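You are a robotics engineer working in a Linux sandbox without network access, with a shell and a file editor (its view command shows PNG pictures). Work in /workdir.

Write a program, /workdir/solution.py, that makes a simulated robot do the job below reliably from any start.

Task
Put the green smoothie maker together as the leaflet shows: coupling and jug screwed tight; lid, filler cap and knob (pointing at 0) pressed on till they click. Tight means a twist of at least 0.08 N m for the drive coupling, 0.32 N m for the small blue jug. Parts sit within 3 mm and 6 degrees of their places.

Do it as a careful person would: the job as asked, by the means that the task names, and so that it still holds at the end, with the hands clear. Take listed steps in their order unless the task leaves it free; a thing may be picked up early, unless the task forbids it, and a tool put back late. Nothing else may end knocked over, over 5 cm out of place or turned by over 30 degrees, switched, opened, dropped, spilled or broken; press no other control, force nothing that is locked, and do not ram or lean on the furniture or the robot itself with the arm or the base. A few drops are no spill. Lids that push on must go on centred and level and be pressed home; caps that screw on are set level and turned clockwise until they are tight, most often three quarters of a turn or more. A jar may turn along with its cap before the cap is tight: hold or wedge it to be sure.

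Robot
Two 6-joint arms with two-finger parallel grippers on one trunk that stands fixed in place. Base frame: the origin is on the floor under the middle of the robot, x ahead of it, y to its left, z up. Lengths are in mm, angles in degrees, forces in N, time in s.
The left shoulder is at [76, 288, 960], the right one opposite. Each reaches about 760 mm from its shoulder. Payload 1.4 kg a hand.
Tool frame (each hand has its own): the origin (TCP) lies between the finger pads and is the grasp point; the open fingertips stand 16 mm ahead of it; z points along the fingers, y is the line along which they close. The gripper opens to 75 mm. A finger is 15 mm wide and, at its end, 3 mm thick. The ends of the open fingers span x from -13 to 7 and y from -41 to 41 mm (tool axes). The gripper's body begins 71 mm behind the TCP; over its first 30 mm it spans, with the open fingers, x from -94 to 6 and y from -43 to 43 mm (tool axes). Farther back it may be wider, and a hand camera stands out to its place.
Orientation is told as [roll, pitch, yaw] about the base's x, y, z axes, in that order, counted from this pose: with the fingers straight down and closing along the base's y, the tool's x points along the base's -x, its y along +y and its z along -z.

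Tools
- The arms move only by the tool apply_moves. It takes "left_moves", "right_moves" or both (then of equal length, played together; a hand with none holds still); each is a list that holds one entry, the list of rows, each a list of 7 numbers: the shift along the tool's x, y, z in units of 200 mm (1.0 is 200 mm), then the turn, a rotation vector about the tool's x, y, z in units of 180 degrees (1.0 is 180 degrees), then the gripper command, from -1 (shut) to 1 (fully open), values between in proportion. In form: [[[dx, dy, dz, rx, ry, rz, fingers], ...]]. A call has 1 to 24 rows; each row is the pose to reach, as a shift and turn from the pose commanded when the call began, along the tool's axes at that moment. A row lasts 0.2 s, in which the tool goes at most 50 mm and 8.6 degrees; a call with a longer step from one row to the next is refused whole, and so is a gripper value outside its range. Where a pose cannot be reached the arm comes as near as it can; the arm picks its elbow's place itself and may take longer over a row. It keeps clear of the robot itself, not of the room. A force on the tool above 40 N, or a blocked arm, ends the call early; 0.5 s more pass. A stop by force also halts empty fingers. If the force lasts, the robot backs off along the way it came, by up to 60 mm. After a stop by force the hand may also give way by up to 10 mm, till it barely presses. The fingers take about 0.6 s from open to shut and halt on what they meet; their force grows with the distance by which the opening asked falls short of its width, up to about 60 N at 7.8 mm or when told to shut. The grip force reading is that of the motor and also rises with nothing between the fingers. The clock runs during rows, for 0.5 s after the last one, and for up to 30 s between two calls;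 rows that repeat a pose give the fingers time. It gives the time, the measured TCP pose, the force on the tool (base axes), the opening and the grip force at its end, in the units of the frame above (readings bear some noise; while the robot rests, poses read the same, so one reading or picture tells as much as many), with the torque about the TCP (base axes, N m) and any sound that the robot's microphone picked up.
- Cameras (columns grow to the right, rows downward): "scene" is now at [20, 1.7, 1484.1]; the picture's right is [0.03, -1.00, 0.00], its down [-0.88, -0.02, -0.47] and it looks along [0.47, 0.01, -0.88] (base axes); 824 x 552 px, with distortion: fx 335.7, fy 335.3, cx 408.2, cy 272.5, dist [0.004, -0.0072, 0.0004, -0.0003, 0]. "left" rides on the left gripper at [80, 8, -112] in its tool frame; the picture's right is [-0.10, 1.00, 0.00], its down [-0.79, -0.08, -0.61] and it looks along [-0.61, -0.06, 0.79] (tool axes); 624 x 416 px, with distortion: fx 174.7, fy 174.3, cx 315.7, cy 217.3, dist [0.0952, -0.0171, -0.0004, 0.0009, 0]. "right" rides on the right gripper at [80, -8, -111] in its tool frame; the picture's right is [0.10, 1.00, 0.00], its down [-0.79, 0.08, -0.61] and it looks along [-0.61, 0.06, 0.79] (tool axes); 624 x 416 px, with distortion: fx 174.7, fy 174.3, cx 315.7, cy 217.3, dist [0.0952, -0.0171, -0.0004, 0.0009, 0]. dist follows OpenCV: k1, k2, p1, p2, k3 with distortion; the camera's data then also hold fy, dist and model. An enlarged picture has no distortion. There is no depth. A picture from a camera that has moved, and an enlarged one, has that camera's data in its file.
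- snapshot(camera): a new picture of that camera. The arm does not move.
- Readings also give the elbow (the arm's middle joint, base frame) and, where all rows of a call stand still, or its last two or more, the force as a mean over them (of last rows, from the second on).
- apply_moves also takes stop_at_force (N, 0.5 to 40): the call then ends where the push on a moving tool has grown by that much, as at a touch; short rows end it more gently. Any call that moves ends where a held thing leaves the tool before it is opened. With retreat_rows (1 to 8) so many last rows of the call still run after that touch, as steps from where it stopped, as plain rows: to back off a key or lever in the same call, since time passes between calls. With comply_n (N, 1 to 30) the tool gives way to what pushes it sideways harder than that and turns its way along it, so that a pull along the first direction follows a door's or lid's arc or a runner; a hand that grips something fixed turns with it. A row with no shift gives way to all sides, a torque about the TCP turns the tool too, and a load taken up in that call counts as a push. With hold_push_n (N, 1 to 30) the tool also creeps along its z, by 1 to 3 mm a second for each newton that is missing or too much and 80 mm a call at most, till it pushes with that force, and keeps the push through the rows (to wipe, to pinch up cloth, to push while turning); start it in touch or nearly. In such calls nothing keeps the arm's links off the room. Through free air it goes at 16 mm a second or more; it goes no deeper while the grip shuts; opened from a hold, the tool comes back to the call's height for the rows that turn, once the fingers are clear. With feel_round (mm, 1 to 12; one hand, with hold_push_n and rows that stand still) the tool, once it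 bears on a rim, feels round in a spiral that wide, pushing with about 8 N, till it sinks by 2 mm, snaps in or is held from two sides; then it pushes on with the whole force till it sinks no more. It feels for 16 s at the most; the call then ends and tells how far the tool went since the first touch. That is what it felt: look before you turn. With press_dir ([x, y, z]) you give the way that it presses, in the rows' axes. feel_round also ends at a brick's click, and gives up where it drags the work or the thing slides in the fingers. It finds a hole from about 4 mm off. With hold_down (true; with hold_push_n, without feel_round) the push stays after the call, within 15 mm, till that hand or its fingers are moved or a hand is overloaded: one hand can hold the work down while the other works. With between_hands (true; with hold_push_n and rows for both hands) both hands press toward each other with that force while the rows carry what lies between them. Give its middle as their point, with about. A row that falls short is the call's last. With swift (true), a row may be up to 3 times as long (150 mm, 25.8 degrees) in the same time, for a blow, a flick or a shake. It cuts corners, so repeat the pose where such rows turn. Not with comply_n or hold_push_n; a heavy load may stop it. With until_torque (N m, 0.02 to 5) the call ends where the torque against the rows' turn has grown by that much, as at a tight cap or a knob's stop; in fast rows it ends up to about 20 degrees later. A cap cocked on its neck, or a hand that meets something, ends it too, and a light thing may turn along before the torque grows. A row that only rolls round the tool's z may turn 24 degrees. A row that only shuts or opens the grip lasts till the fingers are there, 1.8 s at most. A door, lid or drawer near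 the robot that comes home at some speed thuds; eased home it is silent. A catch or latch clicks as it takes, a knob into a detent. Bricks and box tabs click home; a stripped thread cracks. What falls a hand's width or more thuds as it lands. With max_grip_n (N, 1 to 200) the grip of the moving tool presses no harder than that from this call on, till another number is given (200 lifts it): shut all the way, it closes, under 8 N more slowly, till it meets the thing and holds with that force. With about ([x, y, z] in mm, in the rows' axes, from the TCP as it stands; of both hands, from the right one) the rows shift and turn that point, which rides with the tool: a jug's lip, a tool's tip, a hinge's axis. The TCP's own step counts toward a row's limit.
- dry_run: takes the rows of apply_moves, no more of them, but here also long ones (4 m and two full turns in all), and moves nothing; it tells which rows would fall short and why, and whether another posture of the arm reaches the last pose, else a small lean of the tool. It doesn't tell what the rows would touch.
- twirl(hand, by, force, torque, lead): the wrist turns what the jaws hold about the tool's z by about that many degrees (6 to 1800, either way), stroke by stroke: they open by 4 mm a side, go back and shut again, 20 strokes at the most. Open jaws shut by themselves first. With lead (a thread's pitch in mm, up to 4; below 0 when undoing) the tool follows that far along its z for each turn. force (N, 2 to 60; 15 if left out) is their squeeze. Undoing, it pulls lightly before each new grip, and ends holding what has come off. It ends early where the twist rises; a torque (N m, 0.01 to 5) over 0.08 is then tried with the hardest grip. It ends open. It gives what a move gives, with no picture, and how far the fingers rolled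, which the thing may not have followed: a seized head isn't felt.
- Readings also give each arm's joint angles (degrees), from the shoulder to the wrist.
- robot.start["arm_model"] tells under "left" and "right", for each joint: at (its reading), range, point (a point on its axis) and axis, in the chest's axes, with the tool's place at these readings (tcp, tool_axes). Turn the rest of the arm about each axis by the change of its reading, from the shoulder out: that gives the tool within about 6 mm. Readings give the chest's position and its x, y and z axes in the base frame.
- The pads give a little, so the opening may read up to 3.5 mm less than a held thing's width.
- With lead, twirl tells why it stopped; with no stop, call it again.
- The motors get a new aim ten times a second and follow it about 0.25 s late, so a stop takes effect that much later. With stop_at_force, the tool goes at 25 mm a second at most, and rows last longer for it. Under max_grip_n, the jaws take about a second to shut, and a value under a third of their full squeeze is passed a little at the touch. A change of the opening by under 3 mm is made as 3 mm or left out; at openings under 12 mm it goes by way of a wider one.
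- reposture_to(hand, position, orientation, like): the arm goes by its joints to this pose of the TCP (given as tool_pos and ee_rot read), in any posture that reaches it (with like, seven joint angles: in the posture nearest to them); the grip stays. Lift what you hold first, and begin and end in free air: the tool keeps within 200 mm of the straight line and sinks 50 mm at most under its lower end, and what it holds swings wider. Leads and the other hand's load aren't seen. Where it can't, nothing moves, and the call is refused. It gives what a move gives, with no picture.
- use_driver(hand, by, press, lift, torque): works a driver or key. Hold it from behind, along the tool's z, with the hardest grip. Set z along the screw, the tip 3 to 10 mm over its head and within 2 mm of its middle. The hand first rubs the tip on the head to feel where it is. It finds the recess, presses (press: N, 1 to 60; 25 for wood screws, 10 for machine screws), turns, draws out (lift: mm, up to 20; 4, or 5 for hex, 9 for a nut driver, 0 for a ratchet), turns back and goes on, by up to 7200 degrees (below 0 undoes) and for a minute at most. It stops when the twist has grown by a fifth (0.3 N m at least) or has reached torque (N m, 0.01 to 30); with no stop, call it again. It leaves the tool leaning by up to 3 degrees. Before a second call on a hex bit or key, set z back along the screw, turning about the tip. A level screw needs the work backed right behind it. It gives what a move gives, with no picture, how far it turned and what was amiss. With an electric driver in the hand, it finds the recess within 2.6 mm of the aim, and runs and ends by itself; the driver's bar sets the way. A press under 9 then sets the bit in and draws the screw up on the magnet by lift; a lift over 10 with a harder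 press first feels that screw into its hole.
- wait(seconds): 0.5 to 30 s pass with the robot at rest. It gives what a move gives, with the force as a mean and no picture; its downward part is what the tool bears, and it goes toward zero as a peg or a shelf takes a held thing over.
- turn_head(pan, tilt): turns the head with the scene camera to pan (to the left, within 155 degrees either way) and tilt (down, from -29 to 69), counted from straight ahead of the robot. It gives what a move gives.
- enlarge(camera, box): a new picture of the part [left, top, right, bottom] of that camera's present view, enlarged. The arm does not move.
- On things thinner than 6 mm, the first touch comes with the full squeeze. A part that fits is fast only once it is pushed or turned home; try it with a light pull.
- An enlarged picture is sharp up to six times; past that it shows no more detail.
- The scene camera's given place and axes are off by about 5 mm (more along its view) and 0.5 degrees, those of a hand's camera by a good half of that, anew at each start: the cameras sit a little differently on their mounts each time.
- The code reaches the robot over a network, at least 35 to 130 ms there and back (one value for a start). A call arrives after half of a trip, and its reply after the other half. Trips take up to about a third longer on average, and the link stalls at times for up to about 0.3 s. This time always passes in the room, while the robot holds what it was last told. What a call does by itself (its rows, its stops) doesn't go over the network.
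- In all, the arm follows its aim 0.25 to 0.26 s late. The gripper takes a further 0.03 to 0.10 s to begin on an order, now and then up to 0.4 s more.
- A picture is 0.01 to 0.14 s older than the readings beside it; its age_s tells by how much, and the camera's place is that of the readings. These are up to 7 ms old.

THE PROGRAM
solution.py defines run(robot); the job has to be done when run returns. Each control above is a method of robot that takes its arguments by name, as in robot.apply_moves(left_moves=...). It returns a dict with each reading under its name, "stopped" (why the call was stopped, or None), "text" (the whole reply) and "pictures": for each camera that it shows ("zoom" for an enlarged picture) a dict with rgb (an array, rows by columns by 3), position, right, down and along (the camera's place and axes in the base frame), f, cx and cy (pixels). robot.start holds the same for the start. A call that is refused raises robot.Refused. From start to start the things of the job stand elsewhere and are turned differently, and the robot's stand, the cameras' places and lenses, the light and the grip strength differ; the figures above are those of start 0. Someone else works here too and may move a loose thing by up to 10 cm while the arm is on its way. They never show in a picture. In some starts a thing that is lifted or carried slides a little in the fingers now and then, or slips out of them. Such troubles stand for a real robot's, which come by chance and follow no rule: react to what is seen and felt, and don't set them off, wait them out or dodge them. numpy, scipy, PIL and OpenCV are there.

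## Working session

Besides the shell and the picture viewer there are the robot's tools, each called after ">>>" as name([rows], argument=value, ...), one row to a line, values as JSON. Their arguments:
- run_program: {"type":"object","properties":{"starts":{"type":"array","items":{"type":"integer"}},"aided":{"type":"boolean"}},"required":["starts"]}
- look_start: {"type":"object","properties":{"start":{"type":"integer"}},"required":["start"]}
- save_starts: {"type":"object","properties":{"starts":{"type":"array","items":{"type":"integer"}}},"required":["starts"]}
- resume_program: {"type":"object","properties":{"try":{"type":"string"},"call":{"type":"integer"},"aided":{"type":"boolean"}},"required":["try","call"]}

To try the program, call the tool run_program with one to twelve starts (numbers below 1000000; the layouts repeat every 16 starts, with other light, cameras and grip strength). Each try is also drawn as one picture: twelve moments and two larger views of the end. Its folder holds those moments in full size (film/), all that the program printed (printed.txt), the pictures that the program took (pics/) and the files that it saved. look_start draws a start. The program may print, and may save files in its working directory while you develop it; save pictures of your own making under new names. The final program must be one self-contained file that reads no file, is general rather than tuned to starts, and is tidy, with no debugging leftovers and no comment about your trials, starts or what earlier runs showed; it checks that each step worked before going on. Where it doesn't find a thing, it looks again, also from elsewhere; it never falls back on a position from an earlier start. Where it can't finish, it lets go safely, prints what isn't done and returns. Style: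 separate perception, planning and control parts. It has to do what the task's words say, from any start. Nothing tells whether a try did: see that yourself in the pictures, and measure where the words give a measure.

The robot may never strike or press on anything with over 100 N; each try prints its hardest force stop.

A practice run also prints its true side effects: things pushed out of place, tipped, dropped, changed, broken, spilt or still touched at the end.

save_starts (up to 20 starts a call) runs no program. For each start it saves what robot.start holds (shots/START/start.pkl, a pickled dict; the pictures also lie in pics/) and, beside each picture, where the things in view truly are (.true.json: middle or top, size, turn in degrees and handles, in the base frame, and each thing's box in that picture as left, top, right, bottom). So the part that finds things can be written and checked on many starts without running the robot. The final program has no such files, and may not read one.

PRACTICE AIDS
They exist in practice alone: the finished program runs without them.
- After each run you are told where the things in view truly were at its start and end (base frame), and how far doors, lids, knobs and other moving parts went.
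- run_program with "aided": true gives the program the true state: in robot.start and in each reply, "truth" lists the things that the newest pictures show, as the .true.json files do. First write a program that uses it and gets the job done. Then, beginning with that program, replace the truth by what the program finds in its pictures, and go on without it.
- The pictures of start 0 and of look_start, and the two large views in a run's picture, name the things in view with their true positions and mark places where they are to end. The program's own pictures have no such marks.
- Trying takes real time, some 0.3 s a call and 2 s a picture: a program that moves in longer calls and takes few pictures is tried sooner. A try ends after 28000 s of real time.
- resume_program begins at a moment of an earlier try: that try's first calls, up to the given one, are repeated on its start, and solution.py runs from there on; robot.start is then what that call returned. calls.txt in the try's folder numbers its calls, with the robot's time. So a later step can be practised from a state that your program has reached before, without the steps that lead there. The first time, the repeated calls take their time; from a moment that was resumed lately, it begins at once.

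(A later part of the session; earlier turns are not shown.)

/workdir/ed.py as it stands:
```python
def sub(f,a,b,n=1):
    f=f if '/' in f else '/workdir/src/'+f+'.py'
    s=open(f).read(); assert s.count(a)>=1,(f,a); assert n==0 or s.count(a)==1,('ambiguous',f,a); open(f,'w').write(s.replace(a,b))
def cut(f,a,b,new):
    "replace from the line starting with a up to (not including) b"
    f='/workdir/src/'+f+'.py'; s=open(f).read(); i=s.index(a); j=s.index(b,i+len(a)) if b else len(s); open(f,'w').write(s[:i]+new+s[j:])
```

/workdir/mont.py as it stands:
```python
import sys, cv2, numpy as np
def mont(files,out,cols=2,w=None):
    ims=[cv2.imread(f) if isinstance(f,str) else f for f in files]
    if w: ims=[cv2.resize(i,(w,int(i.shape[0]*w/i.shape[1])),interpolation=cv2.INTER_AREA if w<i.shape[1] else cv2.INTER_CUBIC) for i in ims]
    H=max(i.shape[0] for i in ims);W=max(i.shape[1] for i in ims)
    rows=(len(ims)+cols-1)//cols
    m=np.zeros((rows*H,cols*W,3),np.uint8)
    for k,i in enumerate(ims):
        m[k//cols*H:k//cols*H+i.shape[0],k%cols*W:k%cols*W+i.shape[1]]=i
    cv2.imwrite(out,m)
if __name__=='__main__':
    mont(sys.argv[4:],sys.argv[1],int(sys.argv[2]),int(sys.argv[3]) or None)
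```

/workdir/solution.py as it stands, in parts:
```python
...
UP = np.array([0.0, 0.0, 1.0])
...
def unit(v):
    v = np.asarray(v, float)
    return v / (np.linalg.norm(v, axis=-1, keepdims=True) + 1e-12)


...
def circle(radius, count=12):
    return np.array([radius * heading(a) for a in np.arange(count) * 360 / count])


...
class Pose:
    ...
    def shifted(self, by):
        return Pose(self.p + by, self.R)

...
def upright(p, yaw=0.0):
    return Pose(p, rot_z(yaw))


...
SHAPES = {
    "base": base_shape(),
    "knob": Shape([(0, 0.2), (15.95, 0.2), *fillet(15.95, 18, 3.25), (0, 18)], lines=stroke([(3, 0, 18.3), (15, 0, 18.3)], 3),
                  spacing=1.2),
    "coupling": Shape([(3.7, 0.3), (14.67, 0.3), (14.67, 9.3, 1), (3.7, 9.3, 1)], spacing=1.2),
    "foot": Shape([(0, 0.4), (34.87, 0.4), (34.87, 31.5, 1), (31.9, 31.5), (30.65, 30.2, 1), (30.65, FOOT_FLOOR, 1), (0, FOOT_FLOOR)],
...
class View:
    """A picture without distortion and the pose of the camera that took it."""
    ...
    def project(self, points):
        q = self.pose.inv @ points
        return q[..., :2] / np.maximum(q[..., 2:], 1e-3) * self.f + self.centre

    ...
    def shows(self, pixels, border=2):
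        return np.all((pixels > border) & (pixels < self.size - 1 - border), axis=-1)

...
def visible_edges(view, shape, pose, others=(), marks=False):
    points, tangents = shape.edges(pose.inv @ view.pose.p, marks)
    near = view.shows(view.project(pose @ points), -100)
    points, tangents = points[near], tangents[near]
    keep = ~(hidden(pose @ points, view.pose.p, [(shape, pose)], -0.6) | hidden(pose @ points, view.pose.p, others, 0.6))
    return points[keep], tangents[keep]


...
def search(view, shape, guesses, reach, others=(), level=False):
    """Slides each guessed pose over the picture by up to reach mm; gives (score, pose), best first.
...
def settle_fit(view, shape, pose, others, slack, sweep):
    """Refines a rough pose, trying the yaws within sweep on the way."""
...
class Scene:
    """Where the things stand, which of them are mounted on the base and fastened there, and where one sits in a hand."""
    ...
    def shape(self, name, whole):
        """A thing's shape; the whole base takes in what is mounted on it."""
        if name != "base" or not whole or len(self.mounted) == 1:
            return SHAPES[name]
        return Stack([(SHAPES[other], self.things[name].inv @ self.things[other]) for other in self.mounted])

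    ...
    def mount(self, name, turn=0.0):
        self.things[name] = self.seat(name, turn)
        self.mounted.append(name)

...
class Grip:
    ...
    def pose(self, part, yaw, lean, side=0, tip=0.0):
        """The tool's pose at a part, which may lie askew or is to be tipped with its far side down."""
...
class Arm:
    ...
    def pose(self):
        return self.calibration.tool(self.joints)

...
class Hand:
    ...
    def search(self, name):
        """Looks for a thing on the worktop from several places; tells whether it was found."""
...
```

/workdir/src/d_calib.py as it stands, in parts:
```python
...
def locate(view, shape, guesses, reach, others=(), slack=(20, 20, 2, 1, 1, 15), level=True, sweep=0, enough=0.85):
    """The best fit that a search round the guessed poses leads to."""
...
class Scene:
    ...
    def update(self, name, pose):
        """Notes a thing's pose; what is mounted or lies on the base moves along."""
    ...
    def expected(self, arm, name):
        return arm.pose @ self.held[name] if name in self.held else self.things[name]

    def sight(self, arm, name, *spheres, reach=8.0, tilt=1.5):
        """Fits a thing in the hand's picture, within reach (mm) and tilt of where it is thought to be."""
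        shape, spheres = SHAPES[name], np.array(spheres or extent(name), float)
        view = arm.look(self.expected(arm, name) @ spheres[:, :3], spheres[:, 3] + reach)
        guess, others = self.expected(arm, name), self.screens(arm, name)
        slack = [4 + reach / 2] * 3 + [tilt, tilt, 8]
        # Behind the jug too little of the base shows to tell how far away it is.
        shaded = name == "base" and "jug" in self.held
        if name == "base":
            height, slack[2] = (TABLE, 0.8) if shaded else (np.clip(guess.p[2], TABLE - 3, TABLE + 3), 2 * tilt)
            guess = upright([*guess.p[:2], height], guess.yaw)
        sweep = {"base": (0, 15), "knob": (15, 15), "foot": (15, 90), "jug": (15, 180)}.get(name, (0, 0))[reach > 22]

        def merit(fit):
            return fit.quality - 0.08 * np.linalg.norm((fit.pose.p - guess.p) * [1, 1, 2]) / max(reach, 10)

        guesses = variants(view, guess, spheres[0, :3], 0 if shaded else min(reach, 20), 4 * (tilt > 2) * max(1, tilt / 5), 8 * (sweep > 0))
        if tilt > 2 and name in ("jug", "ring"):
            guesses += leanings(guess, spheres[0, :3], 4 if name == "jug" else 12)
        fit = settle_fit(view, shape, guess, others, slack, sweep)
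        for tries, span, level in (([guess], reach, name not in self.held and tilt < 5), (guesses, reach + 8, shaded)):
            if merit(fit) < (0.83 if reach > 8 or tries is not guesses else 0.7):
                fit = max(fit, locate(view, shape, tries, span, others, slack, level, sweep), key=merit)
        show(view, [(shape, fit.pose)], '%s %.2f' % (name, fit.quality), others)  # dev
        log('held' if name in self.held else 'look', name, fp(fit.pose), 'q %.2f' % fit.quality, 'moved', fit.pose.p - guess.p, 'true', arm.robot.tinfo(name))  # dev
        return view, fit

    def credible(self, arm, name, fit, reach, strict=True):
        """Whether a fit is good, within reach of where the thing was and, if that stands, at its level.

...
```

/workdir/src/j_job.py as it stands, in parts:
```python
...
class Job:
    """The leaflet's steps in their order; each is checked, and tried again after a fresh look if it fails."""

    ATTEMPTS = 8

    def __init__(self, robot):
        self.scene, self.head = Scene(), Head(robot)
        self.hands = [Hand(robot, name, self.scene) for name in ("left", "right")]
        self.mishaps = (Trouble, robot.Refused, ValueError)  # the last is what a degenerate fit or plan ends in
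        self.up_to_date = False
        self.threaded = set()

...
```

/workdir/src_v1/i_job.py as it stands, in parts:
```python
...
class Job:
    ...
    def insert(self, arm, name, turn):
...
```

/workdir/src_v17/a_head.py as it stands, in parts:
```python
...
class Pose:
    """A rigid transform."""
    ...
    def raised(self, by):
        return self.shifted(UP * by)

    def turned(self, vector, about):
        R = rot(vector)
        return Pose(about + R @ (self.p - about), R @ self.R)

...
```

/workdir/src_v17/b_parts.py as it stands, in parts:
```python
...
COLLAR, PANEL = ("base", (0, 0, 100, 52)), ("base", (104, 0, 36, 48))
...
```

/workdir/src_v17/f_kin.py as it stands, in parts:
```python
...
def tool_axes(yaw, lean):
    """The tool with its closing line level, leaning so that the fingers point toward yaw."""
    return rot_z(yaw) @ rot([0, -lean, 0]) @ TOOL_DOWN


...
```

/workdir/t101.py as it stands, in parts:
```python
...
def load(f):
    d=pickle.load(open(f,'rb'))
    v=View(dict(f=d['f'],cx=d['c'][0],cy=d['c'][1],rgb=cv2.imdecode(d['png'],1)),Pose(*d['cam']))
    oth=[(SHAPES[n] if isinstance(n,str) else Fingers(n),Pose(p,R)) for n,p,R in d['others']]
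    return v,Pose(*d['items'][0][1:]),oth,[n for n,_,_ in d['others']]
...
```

View /workdir/runs/067_start385/film.png

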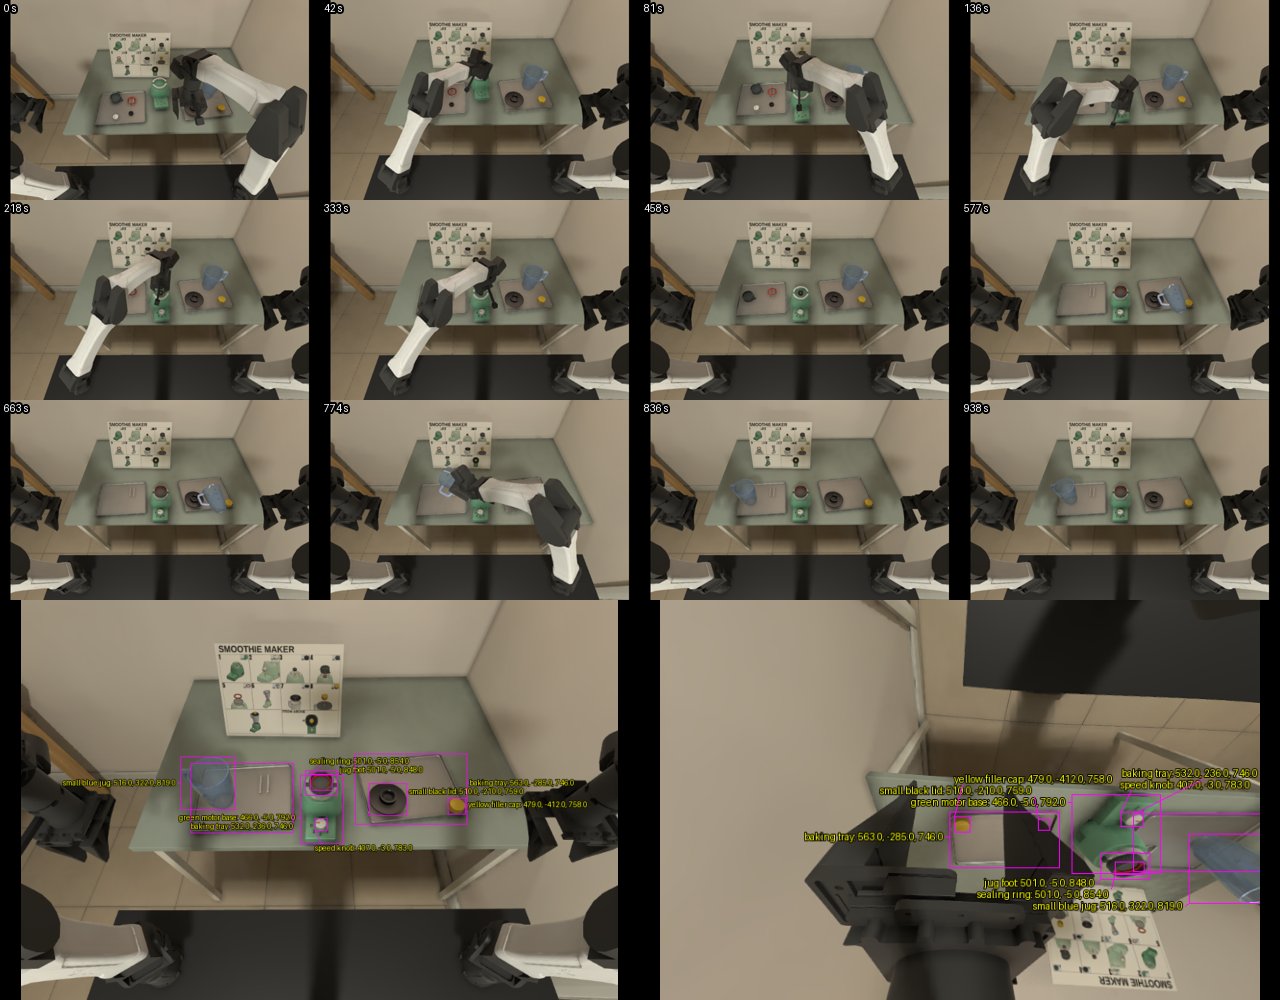

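```bash
cd /workdir && awk '$1>=480' runs/067_start385/calls.txt | awk '{printf "%s:%s:%s ", $1,$2,substr($4,1,3)}' ; echo; ls runs/067_start385/pics | grep png | awk -F_ '$1>=500' | tr '\n' ' '
```

```text
480:529.9:app 481:530.9:app 482:531.7:app 483:531.7:enl 484:532.0:enl 485:533.1:app 486:533.2:enl 487:534.1:app 488:535.1:app 489:536.5:app 490:537.7:app 491:539.9:app 492:540.0:enl 493:540.2:enl 494:545.5:app 495:550.7:app 496:550.8:enl 497:554.9:app 498:555.0:enl 499:556.1:app 500:556.2:enl 501:557.9:app 502:558.7:app 503:559.5:app 504:560.3:app 505:561.1:app 506:562.3:app 507:562.4:enl 508:563.9:app 509:564.0:enl 510:567.9:app 511:568.7:rep 512:569.7:app 513:574.0:app 514:574.8:rep 515:575.5:rep 516:576.6:tur 517:576.7:sna 518:576.8:enl 519:577.1:enl 520:579.1:enl 521:580.8:enl 522:582.7:enl 523:583.1:enl 524:594.5:app 525:599.9:app 526:601.4:app 527:601.5:enl 528:604.2:app 529:604.3:enl 530:611.2:app 531:616.6:app 532:618.1:app 533:618.9:rep 534:619.7:rep 535:620.8:tur 536:620.9:sna 537:621.0:enl 538:621.3:enl 539:623.2:enl 540:624.8:enl 541:625.2:enl 542:628.9:app 543:629.0:sna 544:631.6:app 545:631.7:sna 546:632.0:enl 547:636.3:app 548:636.4:sna 549:636.6:enl 550:648.1:app 551:648.9:rep 552:649.7:rep 553:650.8:tur 554:650.8:sna 555:651.0:enl 556:651.2:enl 557:653.2:enl 558:655.0:enl 559:655.3:enl 560:661.2:rep 561:662.0:rep 562:663.1:tur 563:663.1:sna 564:663.2:enl 565:663.5:enl 566:665.2:enl 567:666.7:enl 568:667.0:enl 569:672.8:rep 570:673.5:rep 571:674.6:tur 572:674.7:sna 573:674.8:enl 574:675.1:enl 575:676.9:enl 576:678.3:enl 577:678.7:enl 578:682.4:app 579:682.5:sna 580:684.9:app 581:685.0:sna 582:685.3:enl 583:689.5:app 584:689.6:sna 585:689.9:enl 586:700.8:app 587:704.4:app 588:704.5:enl 589:707.2:app 590:707.2:enl 591:709.5:app 592:710.2:app 593:711.0:app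 594:711.8:app 595:712.6:app 596:714.1:app 597:714.2:enl 598:716.5:app 599:716.6:enl 600:719.2:app 601:720.0:rep 602:721.0:app 603:722.2:app 604:727.6:app 605:728.6:app 606:729.4:rep 607:730.2:rep 608:731.3:tur 609:731.4:sna 610:731.5:enl 611:731.7:enl 612:733.5:enl 613:734.7:enl 614:735.1:enl 615:735.2:enl 616:745.5:app 617:748.3:app 618:748.4:enl 619:753.0:app 620:753.1:enl 621:757.1:app 622:757.2:enl 623:759.8:app 624:759.9:enl 625:762.1:app 626:762.9:app 627:763.7:app 628:765.2:app 629:765.3:enl 630:767.5:app 631:767.6:enl 632:774.0:app 633:776.2:app 634:777.4:app 635:778.6:app 636:779.4:app 637:780.2:app 638:781.2:app 639:782.5:app 640:787.9:app 641:789.9:app 642:791.0:tur 643:791.1:sna 644:791.2:enl 645:791.4:enl 646:793.2:enl 647:794.8:enl 648:795.1:enl 649:806.5:app 650:806.6:enl 651:809.1:app 652:809.2:enl 653:810.8:app 654:811.6:app 655:812.4:app 656:813.1:app 657:814.5:app 658:814.6:enl 659:816.1:app 660:816.1:enl 661:821.8:app 662:823.2:app 663:824.4:app 664:825.7:app 665:826.5:app 666:827.3:app 667:828.1:app 668:829.1:app 669:830.5:app 670:834.7:app 671:835.8:tur 672:835.9:sna 673:836.0:enl 674:836.2:enl 675:838.0:enl 676:839.3:enl 677:840.8:enl 678:841.1:enl 679:846.1:app 680:846.2:enl 681:849.5:app 682:849.6:enl 683:851.5:app 684:851.5:enl 685:853.1:app 686:854.0:app 687:854.8:app 688:855.5:app 689:856.7:app 690:856.8:enl 691:858.2:app 692:858.3:enl 693:864.0:app 694:865.1:app 695:865.2:enl 696:866.8:app 697:866.9:enl 698:869.7:app 699:873.5:app 700:874.9:app 701:876.1:app 702:876.9:app 703:877.7:app 704:878.5:app 705:879.5:app 706:880.9:app 707:884.7:app 708:885.5:rep 709:886.3:rep 710:887.4:tur 711:887.5:sna 712:887.5:enl 713:887.8:enl 714:889.5:enl 715:890.9:enl 716:892.4:enl 717:892.8:enl 718:897.8:app 719:897.9:enl 720:901.4:app 721:901.4:enl 722:903.4:app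 723:903.5:enl 724:905.1:app 725:905.9:app 726:906.9:app 727:907.6:app 728:908.8:app 729:908.9:enl 730:910.3:app 731:910.4:enl 732:916.1:app 733:917.3:app 734:917.3:enl 735:918.9:app 736:919.0:enl 737:921.8:app 738:925.8:app 739:927.0:app 740:928.2:app 741:929.0:app 742:930.0:app 743:931.4:app 744:934.8:app 745:935.6:rep 746:936.4:rep 747:937.1:rep 748:937.9:rep 
514_zoom.png 516_zoom.png 518_zoom.png 519_zoom.png 521_zoom.png 528_zoom.png 529_zoom.png 531_zoom.png 538_zoom.png 539_zoom.png 542_zoom.png 544_zoom.png 546_zoom.png 553_zoom.png 555_zoom.png 564_scene.png 565_zoom.png 566_zoom.png 567_zoom.png 568_zoom.png 569_zoom.png 570_zoom.png 574_zoom.png 576_zoom.png 584_scene.png 585_zoom.png 586_zoom.png 587_zoom.png 588_zoom.png 589_zoom.png 591_right.png 593_right.png 594_zoom.png 596_right.png 597_zoom.png 602_scene.png 603_zoom.png 604_zoom.png 605_zoom.png 606_zoom.png 607_zoom.png 611_scene.png 612_zoom.png 613_zoom.png 614_zoom.png 615_zoom.png 616_zoom.png 620_scene.png 621_zoom.png 622_zoom.png 623_zoom.png 624_zoom.png 625_zoom.png 627_right.png 629_right.png 630_zoom.png 632_right.png 633_zoom.png 636_zoom.png 638_zoom.png 646_zoom.png 648_zoom.png 658_scene.png 659_zoom.png 660_zoom.png 661_zoom.png 662_zoom.png 663_zoom.png 664_zoom.png 667_zoom.png 669_zoom.png 671_zoom.png 673_zoom.png 678_zoom.png 680_zoom.png 693_scene.png 694_zoom.png 695_zoom.png 696_zoom.png 697_zoom.png 698_zoom.png 700_zoom.png 702_zoom.png 708_zoom.png 710_zoom.png 723_scene.png 724_zoom.png 725_zoom.png 726_zoom.png 727_zoom.png 728_zoom.png 729_zoom.png 731_zoom.png 733_zoom.png 735_zoom.png 741_zoom.png 743_zoom.png 746_zoom.png 748_zoom.png 763_scene.png 764_zoom.png 765_zoom.png 766_zoom.png 767_zoom.png 768_zoom.png 769_zoom.png 771_zoom.png 773_zoom.png 775_zoom.png 781_zoom.png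 783_zoom.png 786_zoom.png 788_zoom.png 
```

```bash
cd /workdir && P=runs/067_start385/pics && python3 mont.py /tmp/m.png 4 420 $P/735_zoom.png $P/741_zoom.png $P/743_zoom.png $P/746_zoom.png $P/748_zoom.png $P/783_zoom.png $P/786_zoom.png $P/788_zoom.png $P/566_zoom.png $P/568_zoom.png $P/574_zoom.png $P/576_zoom.png $P/636_zoom.png $P/638_zoom.png $P/646_zoom.png $P/648_zoom.png; cat $P/746_zoom.json; cat harness.py | head -120; cat dev_run.py
```

```text
{"position": [388.9, 87.8, 1077.5], "right": [0.9071, 0.4207, 0.014], "down": [0.12, -0.2903, 0.9494], "along": [0.4036, -0.8594, -0.3137], "f": 615.6, "cx": 176.8, "cy": 701.9, "age_s": 0.025}

# ---- development harness ----
import pickle, time, os, sys, traceback
np.set_printoptions(precision=1, suppress=True, linewidth=200)
KEY = dict(knob='knob', coupling='coupling', ring='ring', foot='foot', base='base', cap='cap', lid='lid', jug='blue')
def true_pose(tr, n):
    t = [t for t in tr if KEY[n] in t['name']]
    if not t: return None
    t = t[0]; p = np.array(t['centre']); p[2] = t['foot_top_z'][0]
    if n == 'base': return upright(p, t['yaw'] - 90) @ Pose([-35.5, 0, 0])
    if n == 'jug': return upright(p, t['yaw'] + 180) @ Pose([-21.5, 0, 0])
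    if n == 'knob': return upright(p, t['yaw'] + 180)
    return upright(p, t['yaw'])
LOG = [None]
def log(*a):
    if LOG[0] is None: LOG[0] = open('log.txt', 'w')
    print(*a, file=LOG[0], flush=True)
def fp(P):
    return 'None' if P is None else '%s yaw %.1f tilt %.1f' % (P.p, P.yaw, P.tilt)
SKIP = ('time', 'left_', 'right_', 'chest', 'head', 'left j', 'right j', 'truth', 'stops so far')
class Logged:
    def __init__(s, robot, n=0):
        s.r = robot; s.start = robot.start; s.Refused = robot.Refused; s.n = n; s.truth = {}; s.note(robot.start); s.t = robot.start['time']
    def note(s, r):
        for t in r.get('truth') or []:
            s.truth[t['name']] = t
    def true(s, n): return true_pose(list(s.truth.values()), n)
    def tinfo(s, n):
        t = [t for t in s.truth.values() if KEY[n] in t['name']]
        return '%s %s tilt %s' % (n, fp(s.true(n))[:-9], t[0]['tilt']) if t else n + ' ?'
    def __getattr__(s, name):
        f = getattr(s.r, name)
        def call(**kw):
            s.n += 1
            r = f(**kw); s.note(r); s.t = r.get('time', s.t)
            if name in ('enlarge', 'snapshot', 'dry_run'): return r
            hands = [h for h in ('left', 'right') if h + '_moves' in kw or kw.get('hand') == h]
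            o = {k: (np.round(v, 2).tolist() if isinstance(v, list) else v) for k, v in kw.items() if not k.endswith('_moves')}
            extra = [l for l in r['text'].split('\n') if l.strip() and not l.startswith(SKIP)]
            log('  #%d t%.1f %s %s' % (s.n, s.t, name[:5], o or ''), *['%s rows %d p%s F%s T%s w%.1f/%.0f' % (h[0], len(kw.get(h + '_moves', [[]])[0]), np.array(r[h + '_tool_pos']), np.array(r[h + '_wrist_force']), r[h + '_torque'], r[h + '_grip_width'], r[h + '_gripper_force']) for h in hands], ' | '.join(extra)[:260])
            return r
        return call
NPIC = [0]
def show(view, items, tag, others=(), flip=True):
    im = ((view.rgb[..., ::-1] / 255.) ** .7 * 255).astype(np.uint8).copy()
    for sh, pose in items:
        p, t = visible_edges(view, sh, pose, others)
        for u in view.project(pose @ p):
            if abs(u).max() < 5000: cv2.circle(im, tuple(np.round(u * 16).astype(int)), 12, (255, 0, 255), -1, cv2.LINE_AA, 4)
    if flip: im = cv2.rotate(im, cv2.ROTATE_180)
    NPIC[0] += 1; cv2.putText(im, '%d %s' % (NPIC[0], tag), (4, 16), 0, .55, (0, 255, 255), 1)
    os.makedirs('dbg', exist_ok=True)
    nm = lambda sh: next((k for k in SHAPES if SHAPES[k] is sh), getattr(sh, 'half', 0) * 2)
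    pickle.dump(dict(f=view.f, c=view.centre, png=cv2.imencode('.png', view.rgb)[1], cam=(view.pose.p, view.pose.R), items=[(nm(a), b.p, b.R) for a, b in items], others=[(nm(a), b.p, b.R) for a, b in others]), open('dbg/%03d_%s.pkl' % (NPIC[0], tag.split()[0]), 'wb'))
    cv2.imwrite('dbg/%03d_%s.jpg' % (NPIC[0], tag.split()[0]), im)

def report(H, seat, tag):
    name = H.part; P = H.part_pose; p = Pose(P.p - seat.p, P.R @ seat.R.T); sp = SEATS[name]; rb = H.arm.robot
    t, h = rb.true(name), rb.true(sp.host)
    log(tag, name, 'est', fp(p), '| true', None if t is None or h is None else t.p - (h @ sp.pose).p, rb.tinfo(name)[-18:])


def run(robot):
    Job(Logged(robot)).run()
```

View /tmp/m.png

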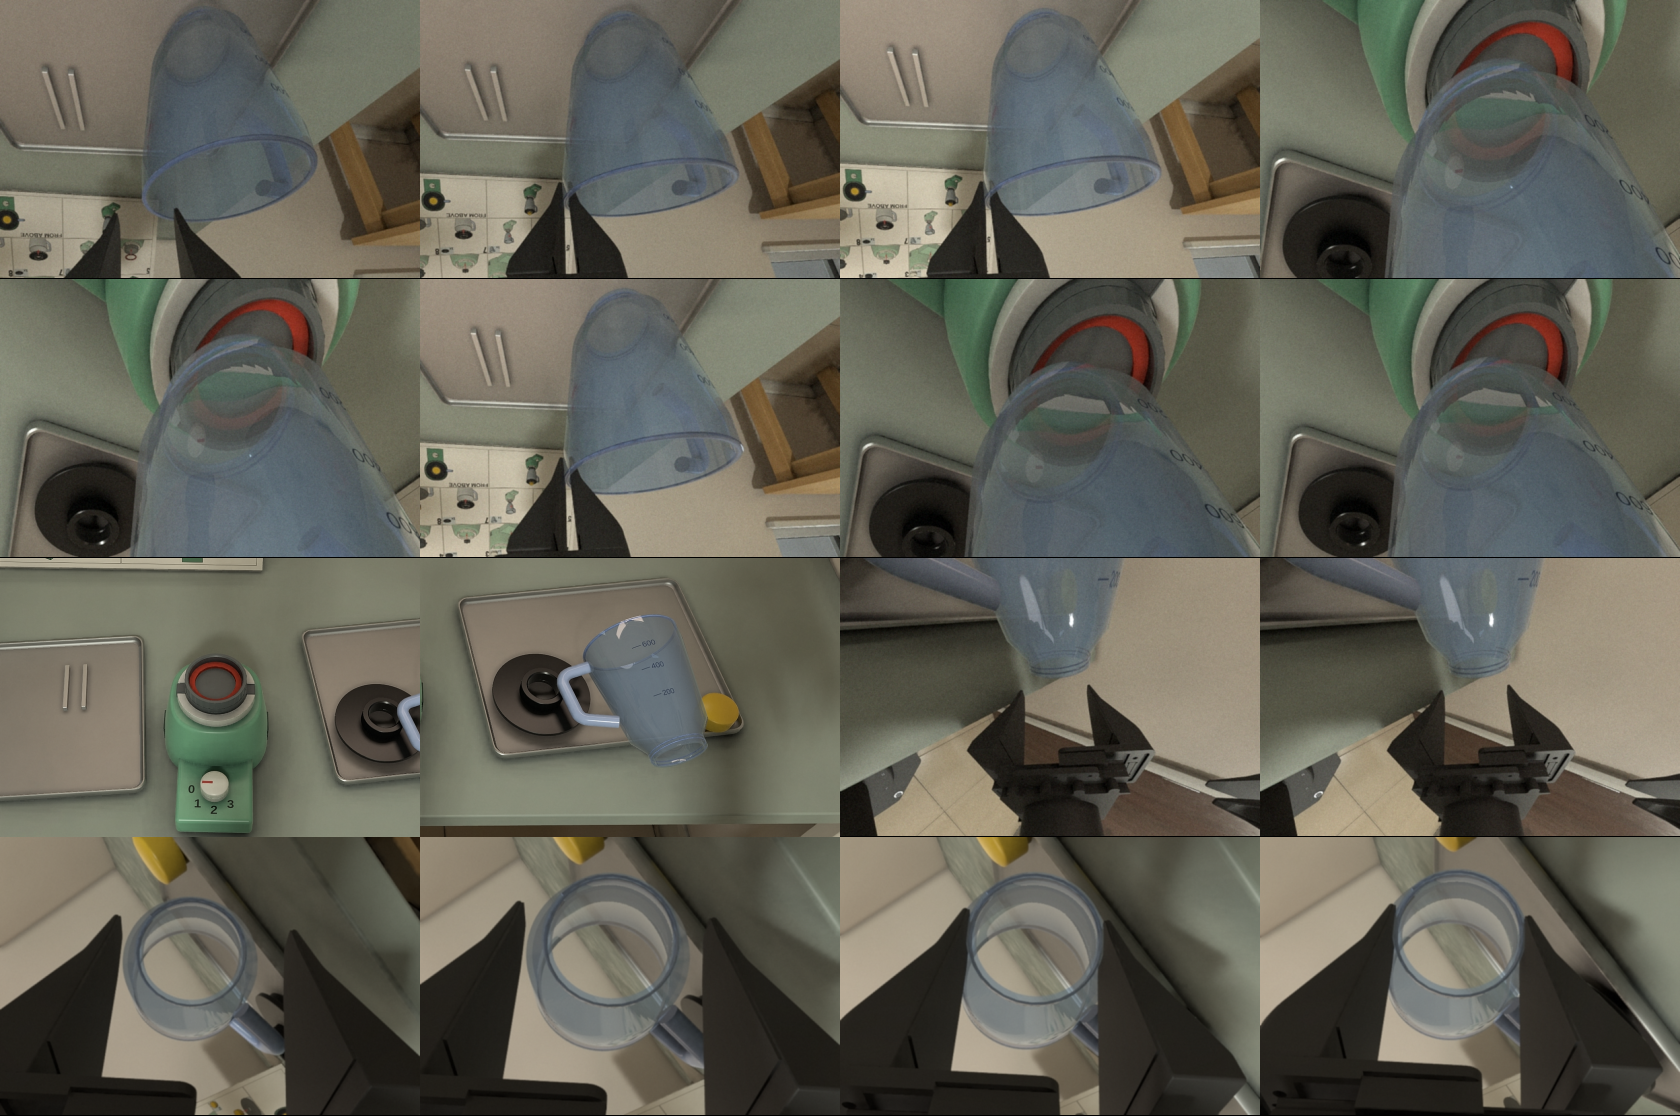

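```bash
cd /workdir && cat > /tmp/r385.py <<'E'
import json, sys
sys.path.insert(0, '/workdir')
from solution import *
from PIL import Image
np.set_printoptions(precision=1, suppress=True)
base = upright([501.3, -5.5, 740], -182)
tiles = []
for n in (746, 748, 786, 788):
    P = 'runs/067_start385/pics/%d_zoom' % n
    pic = json.load(open(P + '.json')); pic['rgb'] = np.array(Image.open(P + '.png').convert('RGB'))
    view = View(pic)
    sc = Scene(); sc.things['base'] = base
    for name in ('knob', 'coupling', 'foot', 'ring'): sc.mount(name)
    best = None
    ahead = unit(base @ (100 * UP) - view.pose.p)
    res = []
    for d in range(-40, 41, 10):
        g = base.shifted(d * ahead)
        found = search(view, sc.shape('base', True), [g], 45)
        g = found[0][1]
        others = [(SHAPES[o], g @ base.inv @ sc.things[o]) for o in ('knob', 'coupling', 'foot', 'ring')]
        fit = settle_fit(view, SHAPES['base'], g, others, [14, 14, 14, 4, 4, 8], 0)
        res.append((fit.quality, d, fit, others))
    res.sort(key=lambda r: -r[0])
    q, d, fit, others = res[0]
    pts, tan = visible_edges(view, SHAPES['base'], fit.pose, others)
    px = view.project(fit.pose @ pts)
    print(n, 'quality %.2f' % q, 'pose', fit.pose.p, 'tilt %.1f' % fit.pose.tilt, 'points', len(pts), 'inside', view.shows(px, 3).sum(), [round(r[0], 2) for r in res])
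    im = view.rgb[..., ::-1].copy()
    for u in px: cv2.circle(im, tuple(int(v) for v in u), 2, (255, 0, 255), -1)
    tiles.append(im)
cv2.imwrite('/tmp/m.png', np.vstack([np.hstack(tiles[:2]), np.hstack(tiles[2:])]))
E
python3 /tmp/r385.py
```

```text
746 quality 0.91 pose [495.7  -4.2 733.1] tilt 2.1 points 187 inside 92 [np.float64(0.91), np.float64(0.88), np.float64(0.86), np.float64(0.75), np.float64(0.64), np.float64(0.56), np.float64(0.55), np.float64(0.54), np.float64(0.43)]
748 quality 0.89 pose [495.9  -4.5 733.1] tilt 2.1 points 261 inside 131 [np.float64(0.89), np.float64(0.88), np.float64(0.87), np.float64(0.72), np.float64(0.67), np.float64(0.56), np.float64(0.54), np.float64(0.5), np.float64(0.38)]
786 quality 0.89 pose [495.4  -4.6 733.2] tilt 2.2 points 272 inside 163 [np.float64(0.89), np.float64(0.86), np.float64(0.85), np.float64(0.79), np.float64(0.72), np.float64(0.59), np.float64(0.54), np.float64(0.52), np.float64(0.48)]
788 quality 0.84 pose [495.3  -4.5 733.1] tilt 2.3 points 273 inside 161 [np.float64(0.84), np.float64(0.82), np.float64(0.8), np.float64(0.78), np.float64(0.73), np.float64(0.6), np.float64(0.53), np.float64(0.51), np.float64(0.47)]
```

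View /tmp/m.png

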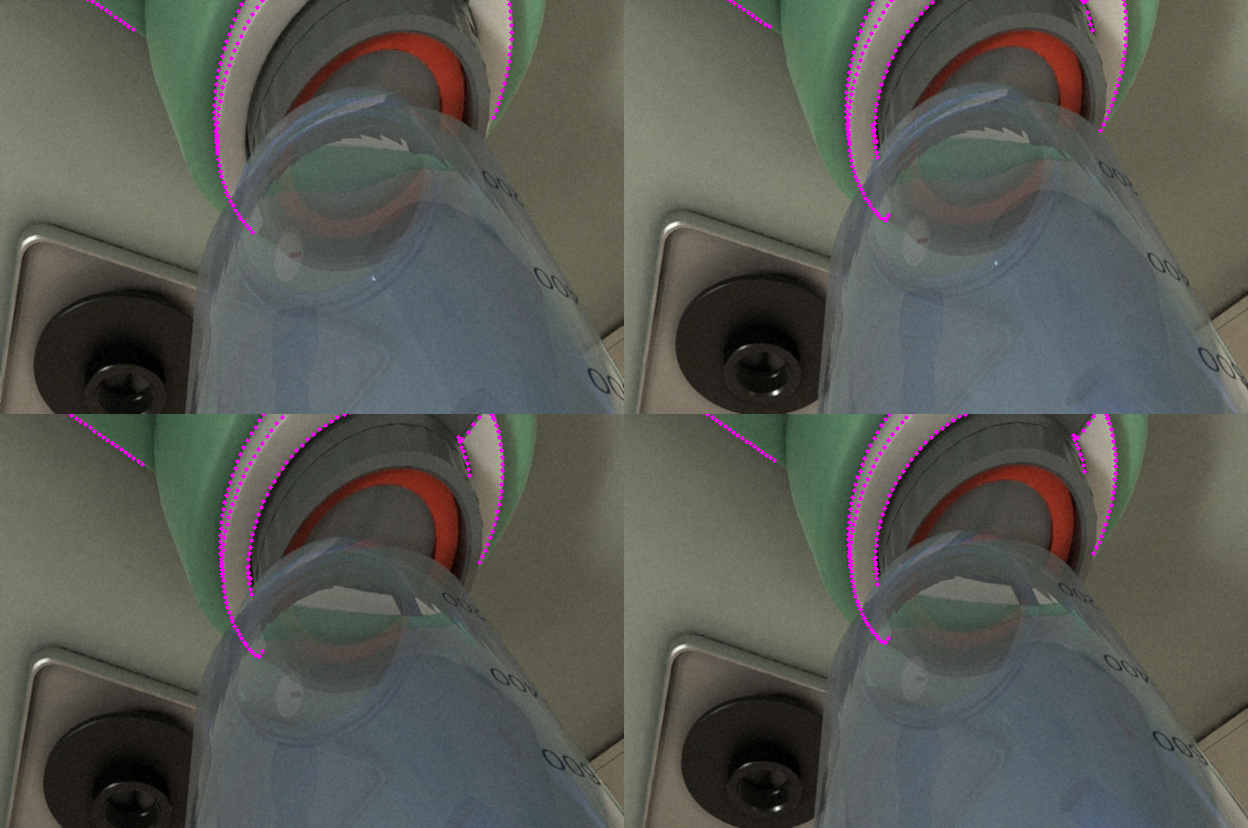

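```bash
cd /workdir && cat > /tmp/r385b.py <<'E'
import json, sys, importlib
sys.path.insert(0, '/workdir')
S = importlib.import_module(sys.argv[1] if len(sys.argv) > 1 else 'solution')
globals().update({k: v for k, v in vars(S).items() if not k.startswith('__')})
from PIL import Image
np.set_printoptions(precision=1, suppress=True)
base = upright([501.3, -5.5, 740], -182)
def load(n):
    P = 'runs/067_start385/pics/%d_zoom' % n
    pic = json.load(open(P + '.json')); pic['rgb'] = np.array(Image.open(P + '.png').convert('RGB'))
    view = View(pic)
    sc = Scene(); sc.things['base'] = base
    for name in ('knob', 'coupling', 'foot', 'ring'): sc.mount(name)
    ahead = unit(base @ (100 * UP) - view.pose.p); res = []
    for d in range(-20, 21, 10):
        g = search(view, sc.shape('base', True), [base.shifted(d * ahead)], 45)[0][1]
        res.append(settle_fit(view, sc.shape('base', True), g, [], [14, 14, 14, 4, 4, 8], 0))
    fit = max(res, key=lambda f: f.quality)
    print(n, 'whole stack fit %.2f' % fit.quality, fit.pose.p, '%.1f %.1f' % (fit.pose.tilt, fit.pose.yaw), [round(float(r.quality), 2) for r in res])
    view.pose = base @ fit.pose.inv @ view.pose
    return view
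class FakeArm:
    width, opening = 4, 0
    def __init__(s, view): s.view = view; s.pose = Pose(view.pose.p + [0, -60, -60], tool_axes(-60, 35))
    def look(s, *a): return s.view
rng = np.random.default_rng(0)
for n in (746, 748, 786, 788):
    view = load(n); true_cam = view.pose
    for dz in (-8, -4, 0, 4, 8):
        out = []
        for k in range(6):
            sc = Scene(); sc.things['base'] = upright(base.p + [*rng.normal(0, 7, 2), 0], base.yaw + rng.normal(0, 1.5))
            for name in ('knob', 'coupling', 'foot', 'ring'): sc.mount(name)
            sc.held['jug'] = Pose([0, 0, 500])
            view.pose = true_cam.turned([*rng.normal(0, 0.6, 2), 0], base @ (100 * UP)).raised(dz)
            arm = FakeArm(view); sc.screens = lambda arm, name, sc=sc: [(SHAPES[o], sc.things[o]) for o in ('knob', 'coupling', 'foot', 'ring')]
            _, fit = sc.sight(arm, 'base', COLLAR[1], reach=20 if n in (746, 786) else 26, tilt=1.5 if n in (746, 786) else 3)
            out.append('%.2f/%4.1f' % (fit.quality, np.linalg.norm((fit.pose @ (100 * UP) - base @ (100 * UP) - dz * UP))))
        print('  dz', dz, *out)
E
time python3 /tmp/r385b.py
```

```text
746 whole stack fit 0.69 [493.3  -1.5 735.4] 3.2 177.0 [0.42, 0.69, 0.69, 0.69, 0.38]
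  dz -8 0.67/ 9.1 0.40/12.0 0.65/ 9.2 0.46/ 8.3 0.70/ 9.0 0.43/ 8.2
  dz -4 0.65/ 4.3 0.69/ 4.2 0.57/ 8.8 0.68/ 4.4 0.35/ 9.9 0.73/ 4.7
  dz 0 0.40/ 9.4 0.61/ 0.3 0.71/ 0.7 0.31/ 9.6 0.72/ 0.3 0.44/ 2.8
  dz 4 0.58/ 5.0 0.42/10.8 0.68/ 4.9 0.41/15.1 0.62/ 4.6 0.56/ 5.2
  dz 8 0.68/ 9.6 0.39/12.5 0.53/ 9.5 0.61/ 9.7 0.63/ 9.5 0.54/10.4
748 whole stack fit 0.69 [493.2  -1.2 735.6] 3.2 177.1 [0.43, 0.69, 0.68, 0.68, 0.41]
  dz -8 0.73/ 9.2 0.51/15.1 0.43/ 8.0 0.72/ 9.0 0.48/12.4 0.50/11.6
  dz -4 0.49/10.3 0.58/ 4.4 0.44/ 8.0 0.45/14.4 0.48/12.3 0.69/ 4.2
  dz 0 0.67/ 0.8 0.70/ 0.8 0.53/13.7 0.44/ 9.1 0.52/13.3 0.59/13.9
  dz 4 0.48/16.2 0.73/ 4.5 0.75/ 4.8 0.79/ 4.5 0.47/ 5.5 0.72/ 4.6
  dz 8 0.69/ 9.8 0.65/ 9.8 0.67/ 9.5 0.62/ 9.5 0.49/15.8 0.71/ 9.5
786 whole stack fit 0.68 [493.1  -2.2 735.1] 3.3 176.5 [0.57, 0.68, 0.68, 0.68, 0.68]
  dz -8 0.64/ 9.4 0.60/ 9.1 0.51/ 8.4 0.54/ 8.2 0.60/ 9.0 0.62/ 8.9
  dz -4 0.67/ 4.3 0.74/ 4.5 0.70/ 4.4 0.59/ 4.0 0.57/ 4.2 0.70/ 4.3
  dz 0 0.63/ 0.9 0.72/ 1.1 0.83/ 0.4 0.69/ 1.2 0.62/ 0.9 0.70/ 1.1
  dz 4 0.69/ 4.6 0.69/ 4.8 0.70/ 4.8 0.42/ 7.7 0.65/ 5.0 0.71/ 4.6
  dz 8 0.53/ 8.0 0.62/ 9.3 0.44/16.9 0.41/16.1 0.66/ 9.2 0.66/ 9.2
788 whole stack fit 0.67 [493.4  -2.2 735.1] 3.1 176.6 [0.52, 0.65, 0.66, 0.67, 0.67]
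  dz -8 0.68/ 8.3 0.50/ 8.8 0.47/13.7 0.61/ 9.0 0.59/10.1 0.63/ 8.5
  dz -4 0.75/ 4.3 0.60/ 3.9 0.64/ 4.4 0.55/ 5.1 0.71/ 4.1 0.72/ 4.1
  dz 0 0.85/ 1.1 0.61/ 0.2 0.73/ 1.0 0.62/ 0.2 0.73/ 1.0 0.66/ 0.4
  dz 4 0.73/ 4.9 0.62/ 3.8 0.70/ 4.7 0.75/ 4.8 0.65/ 3.9 0.69/ 4.8
  dz 8 0.65/ 9.4 0.65/ 9.3 0.64/10.0 0.63/ 8.7 0.55/ 9.7 0.63/10.2
real	1m34.724s
user	1m34.356s
sys	0m0.363s
```

```bash
cd /workdir && python3 - <<'E'
from ed import *
sub('d_calib', """                fit = max(fit, locate(view, shape, tries, span, others, slack, level, sweep), key=merit)
""", """                fit = max(fit, locate(view, shape, tries, span, others, slack, level, sweep), key=merit)
        if shaded and not fit.sure:
            # The parts on the base help to find it, and they hide its edges where it is found, not where it was expected.
            rough = locate(view, self.shape(name, whole=True), [guess], reach + 8, slack=slack).pose
            others = [(SHAPES[other], rough @ self.things[name].inv @ self.things[other]) for other in self.mounted[1:]]
            fit = max(fit, settle_fit(view, shape, rough, others, slack, 6), key=merit)
""")
sub('j_job', "ATTEMPTS = 8", "ATTEMPTS = 14")
E
python3 strip.py && nproc && sed -i 's/^for n in (746, 748, 786, 788):/for n in [int(sys.argv[2])]:/; s/for dz in (-8, -4, 0, 4, 8)/for dz in (-4, 0, 4)/' /tmp/r385b.py && for n in 746 748 786 788; do (OMP_NUM_THREADS=1 python3 /tmp/r385b.py solution $n > /tmp/o$n.txt 2>&1 &) ; done; sleep 5; while pgrep -f r385b.py >/dev/null; do sleep 1; done; cat /tmp/o746.txt /tmp/o748.txt /tmp/o786.txt /tmp/o788.txt
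```

```text
attributes never read set()
constants never used []
lines 2399 longest 148
2
746 whole stack fit 0.69 [493.3  -1.5 735.4] 3.2 177.0 [0.42, 0.69, 0.69, 0.69, 0.38]
  dz -4 0.74/ 4.5 0.66/ 4.7 0.69/ 4.5 0.69/ 3.5 0.70/ 4.4 0.70/ 3.7
  dz 0 0.74/ 0.3 0.78/ 0.5 0.76/ 0.3 0.66/ 0.7 0.75/ 0.3 0.74/ 0.2
  dz 4 0.86/ 3.7 0.66/ 4.2 0.64/ 4.9 0.85/ 3.7 0.72/ 4.5 0.85/ 3.7
748 whole stack fit 0.69 [493.2  -1.2 735.6] 3.2 177.1 [0.43, 0.69, 0.68, 0.68, 0.41]
  dz -4 0.74/ 4.3 0.78/ 3.4 0.76/ 4.5 0.77/ 3.3 0.70/ 4.1 0.68/ 4.4
  dz 0 0.76/ 0.5 0.75/ 0.5 0.63/ 1.8 0.70/ 0.9 0.75/ 0.5 0.72/ 0.7
  dz 4 0.87/ 3.7 0.66/ 4.9 0.67/ 4.9 0.87/ 3.8 0.80/ 4.2 0.87/ 3.8
786 whole stack fit 0.68 [493.1  -2.2 735.1] 3.3 176.5 [0.57, 0.68, 0.68, 0.68, 0.68]
  dz -4 0.75/ 4.3 0.76/ 3.8 0.72/ 4.5 0.72/ 3.7 0.63/ 4.2 0.70/ 4.3
  dz 0 0.74/ 1.1 0.74/ 1.0 0.71/ 1.1 0.78/ 0.2 0.76/ 0.4 0.80/ 0.9
  dz 4 0.85/ 3.3 0.70/ 4.8 0.65/ 4.8 0.80/ 3.6 0.70/ 4.4 0.70/ 4.8
788 whole stack fit 0.67 [493.4  -2.2 735.1] 3.1 176.6 [0.52, 0.65, 0.66, 0.67, 0.67]
  dz -4 0.73/ 3.8 0.69/ 4.2 0.68/ 4.4 0.71/ 3.3 0.66/ 4.1 0.66/ 4.2
  dz 0 0.71/ 1.1 0.75/ 1.0 0.69/ 1.1 0.66/ 0.6 0.73/ 0.2 0.74/ 1.0
  dz 4 0.83/ 3.4 0.70/ 4.8 0.71/ 3.7 0.83/ 3.4 0.67/ 4.5 0.70/ 5.4
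```

```bash
cd /workdir && python3 -c "import solution" && cp solution.py final_v18.py && rm -rf src_v18 && cp -r src src_v18 && diff final_v17.py solution.py
```

```text
889a890,894
>         if shaded and not fit.sure:
>             # The parts on the base help to find it, and they hide its edges where it is found, not where it was expected.
>             rough = locate(view, self.shape(name, whole=True), [guess], reach + 8, slack=slack).pose
>             others = [(SHAPES[other], rough @ self.things[name].inv @ self.things[other]) for other in self.mounted[1:]]
>             fit = max(fit, settle_fit(view, shape, rough, others, slack, 6), key=merit)
2189c2194
<     ATTEMPTS = 8
---
>     ATTEMPTS = 14
```

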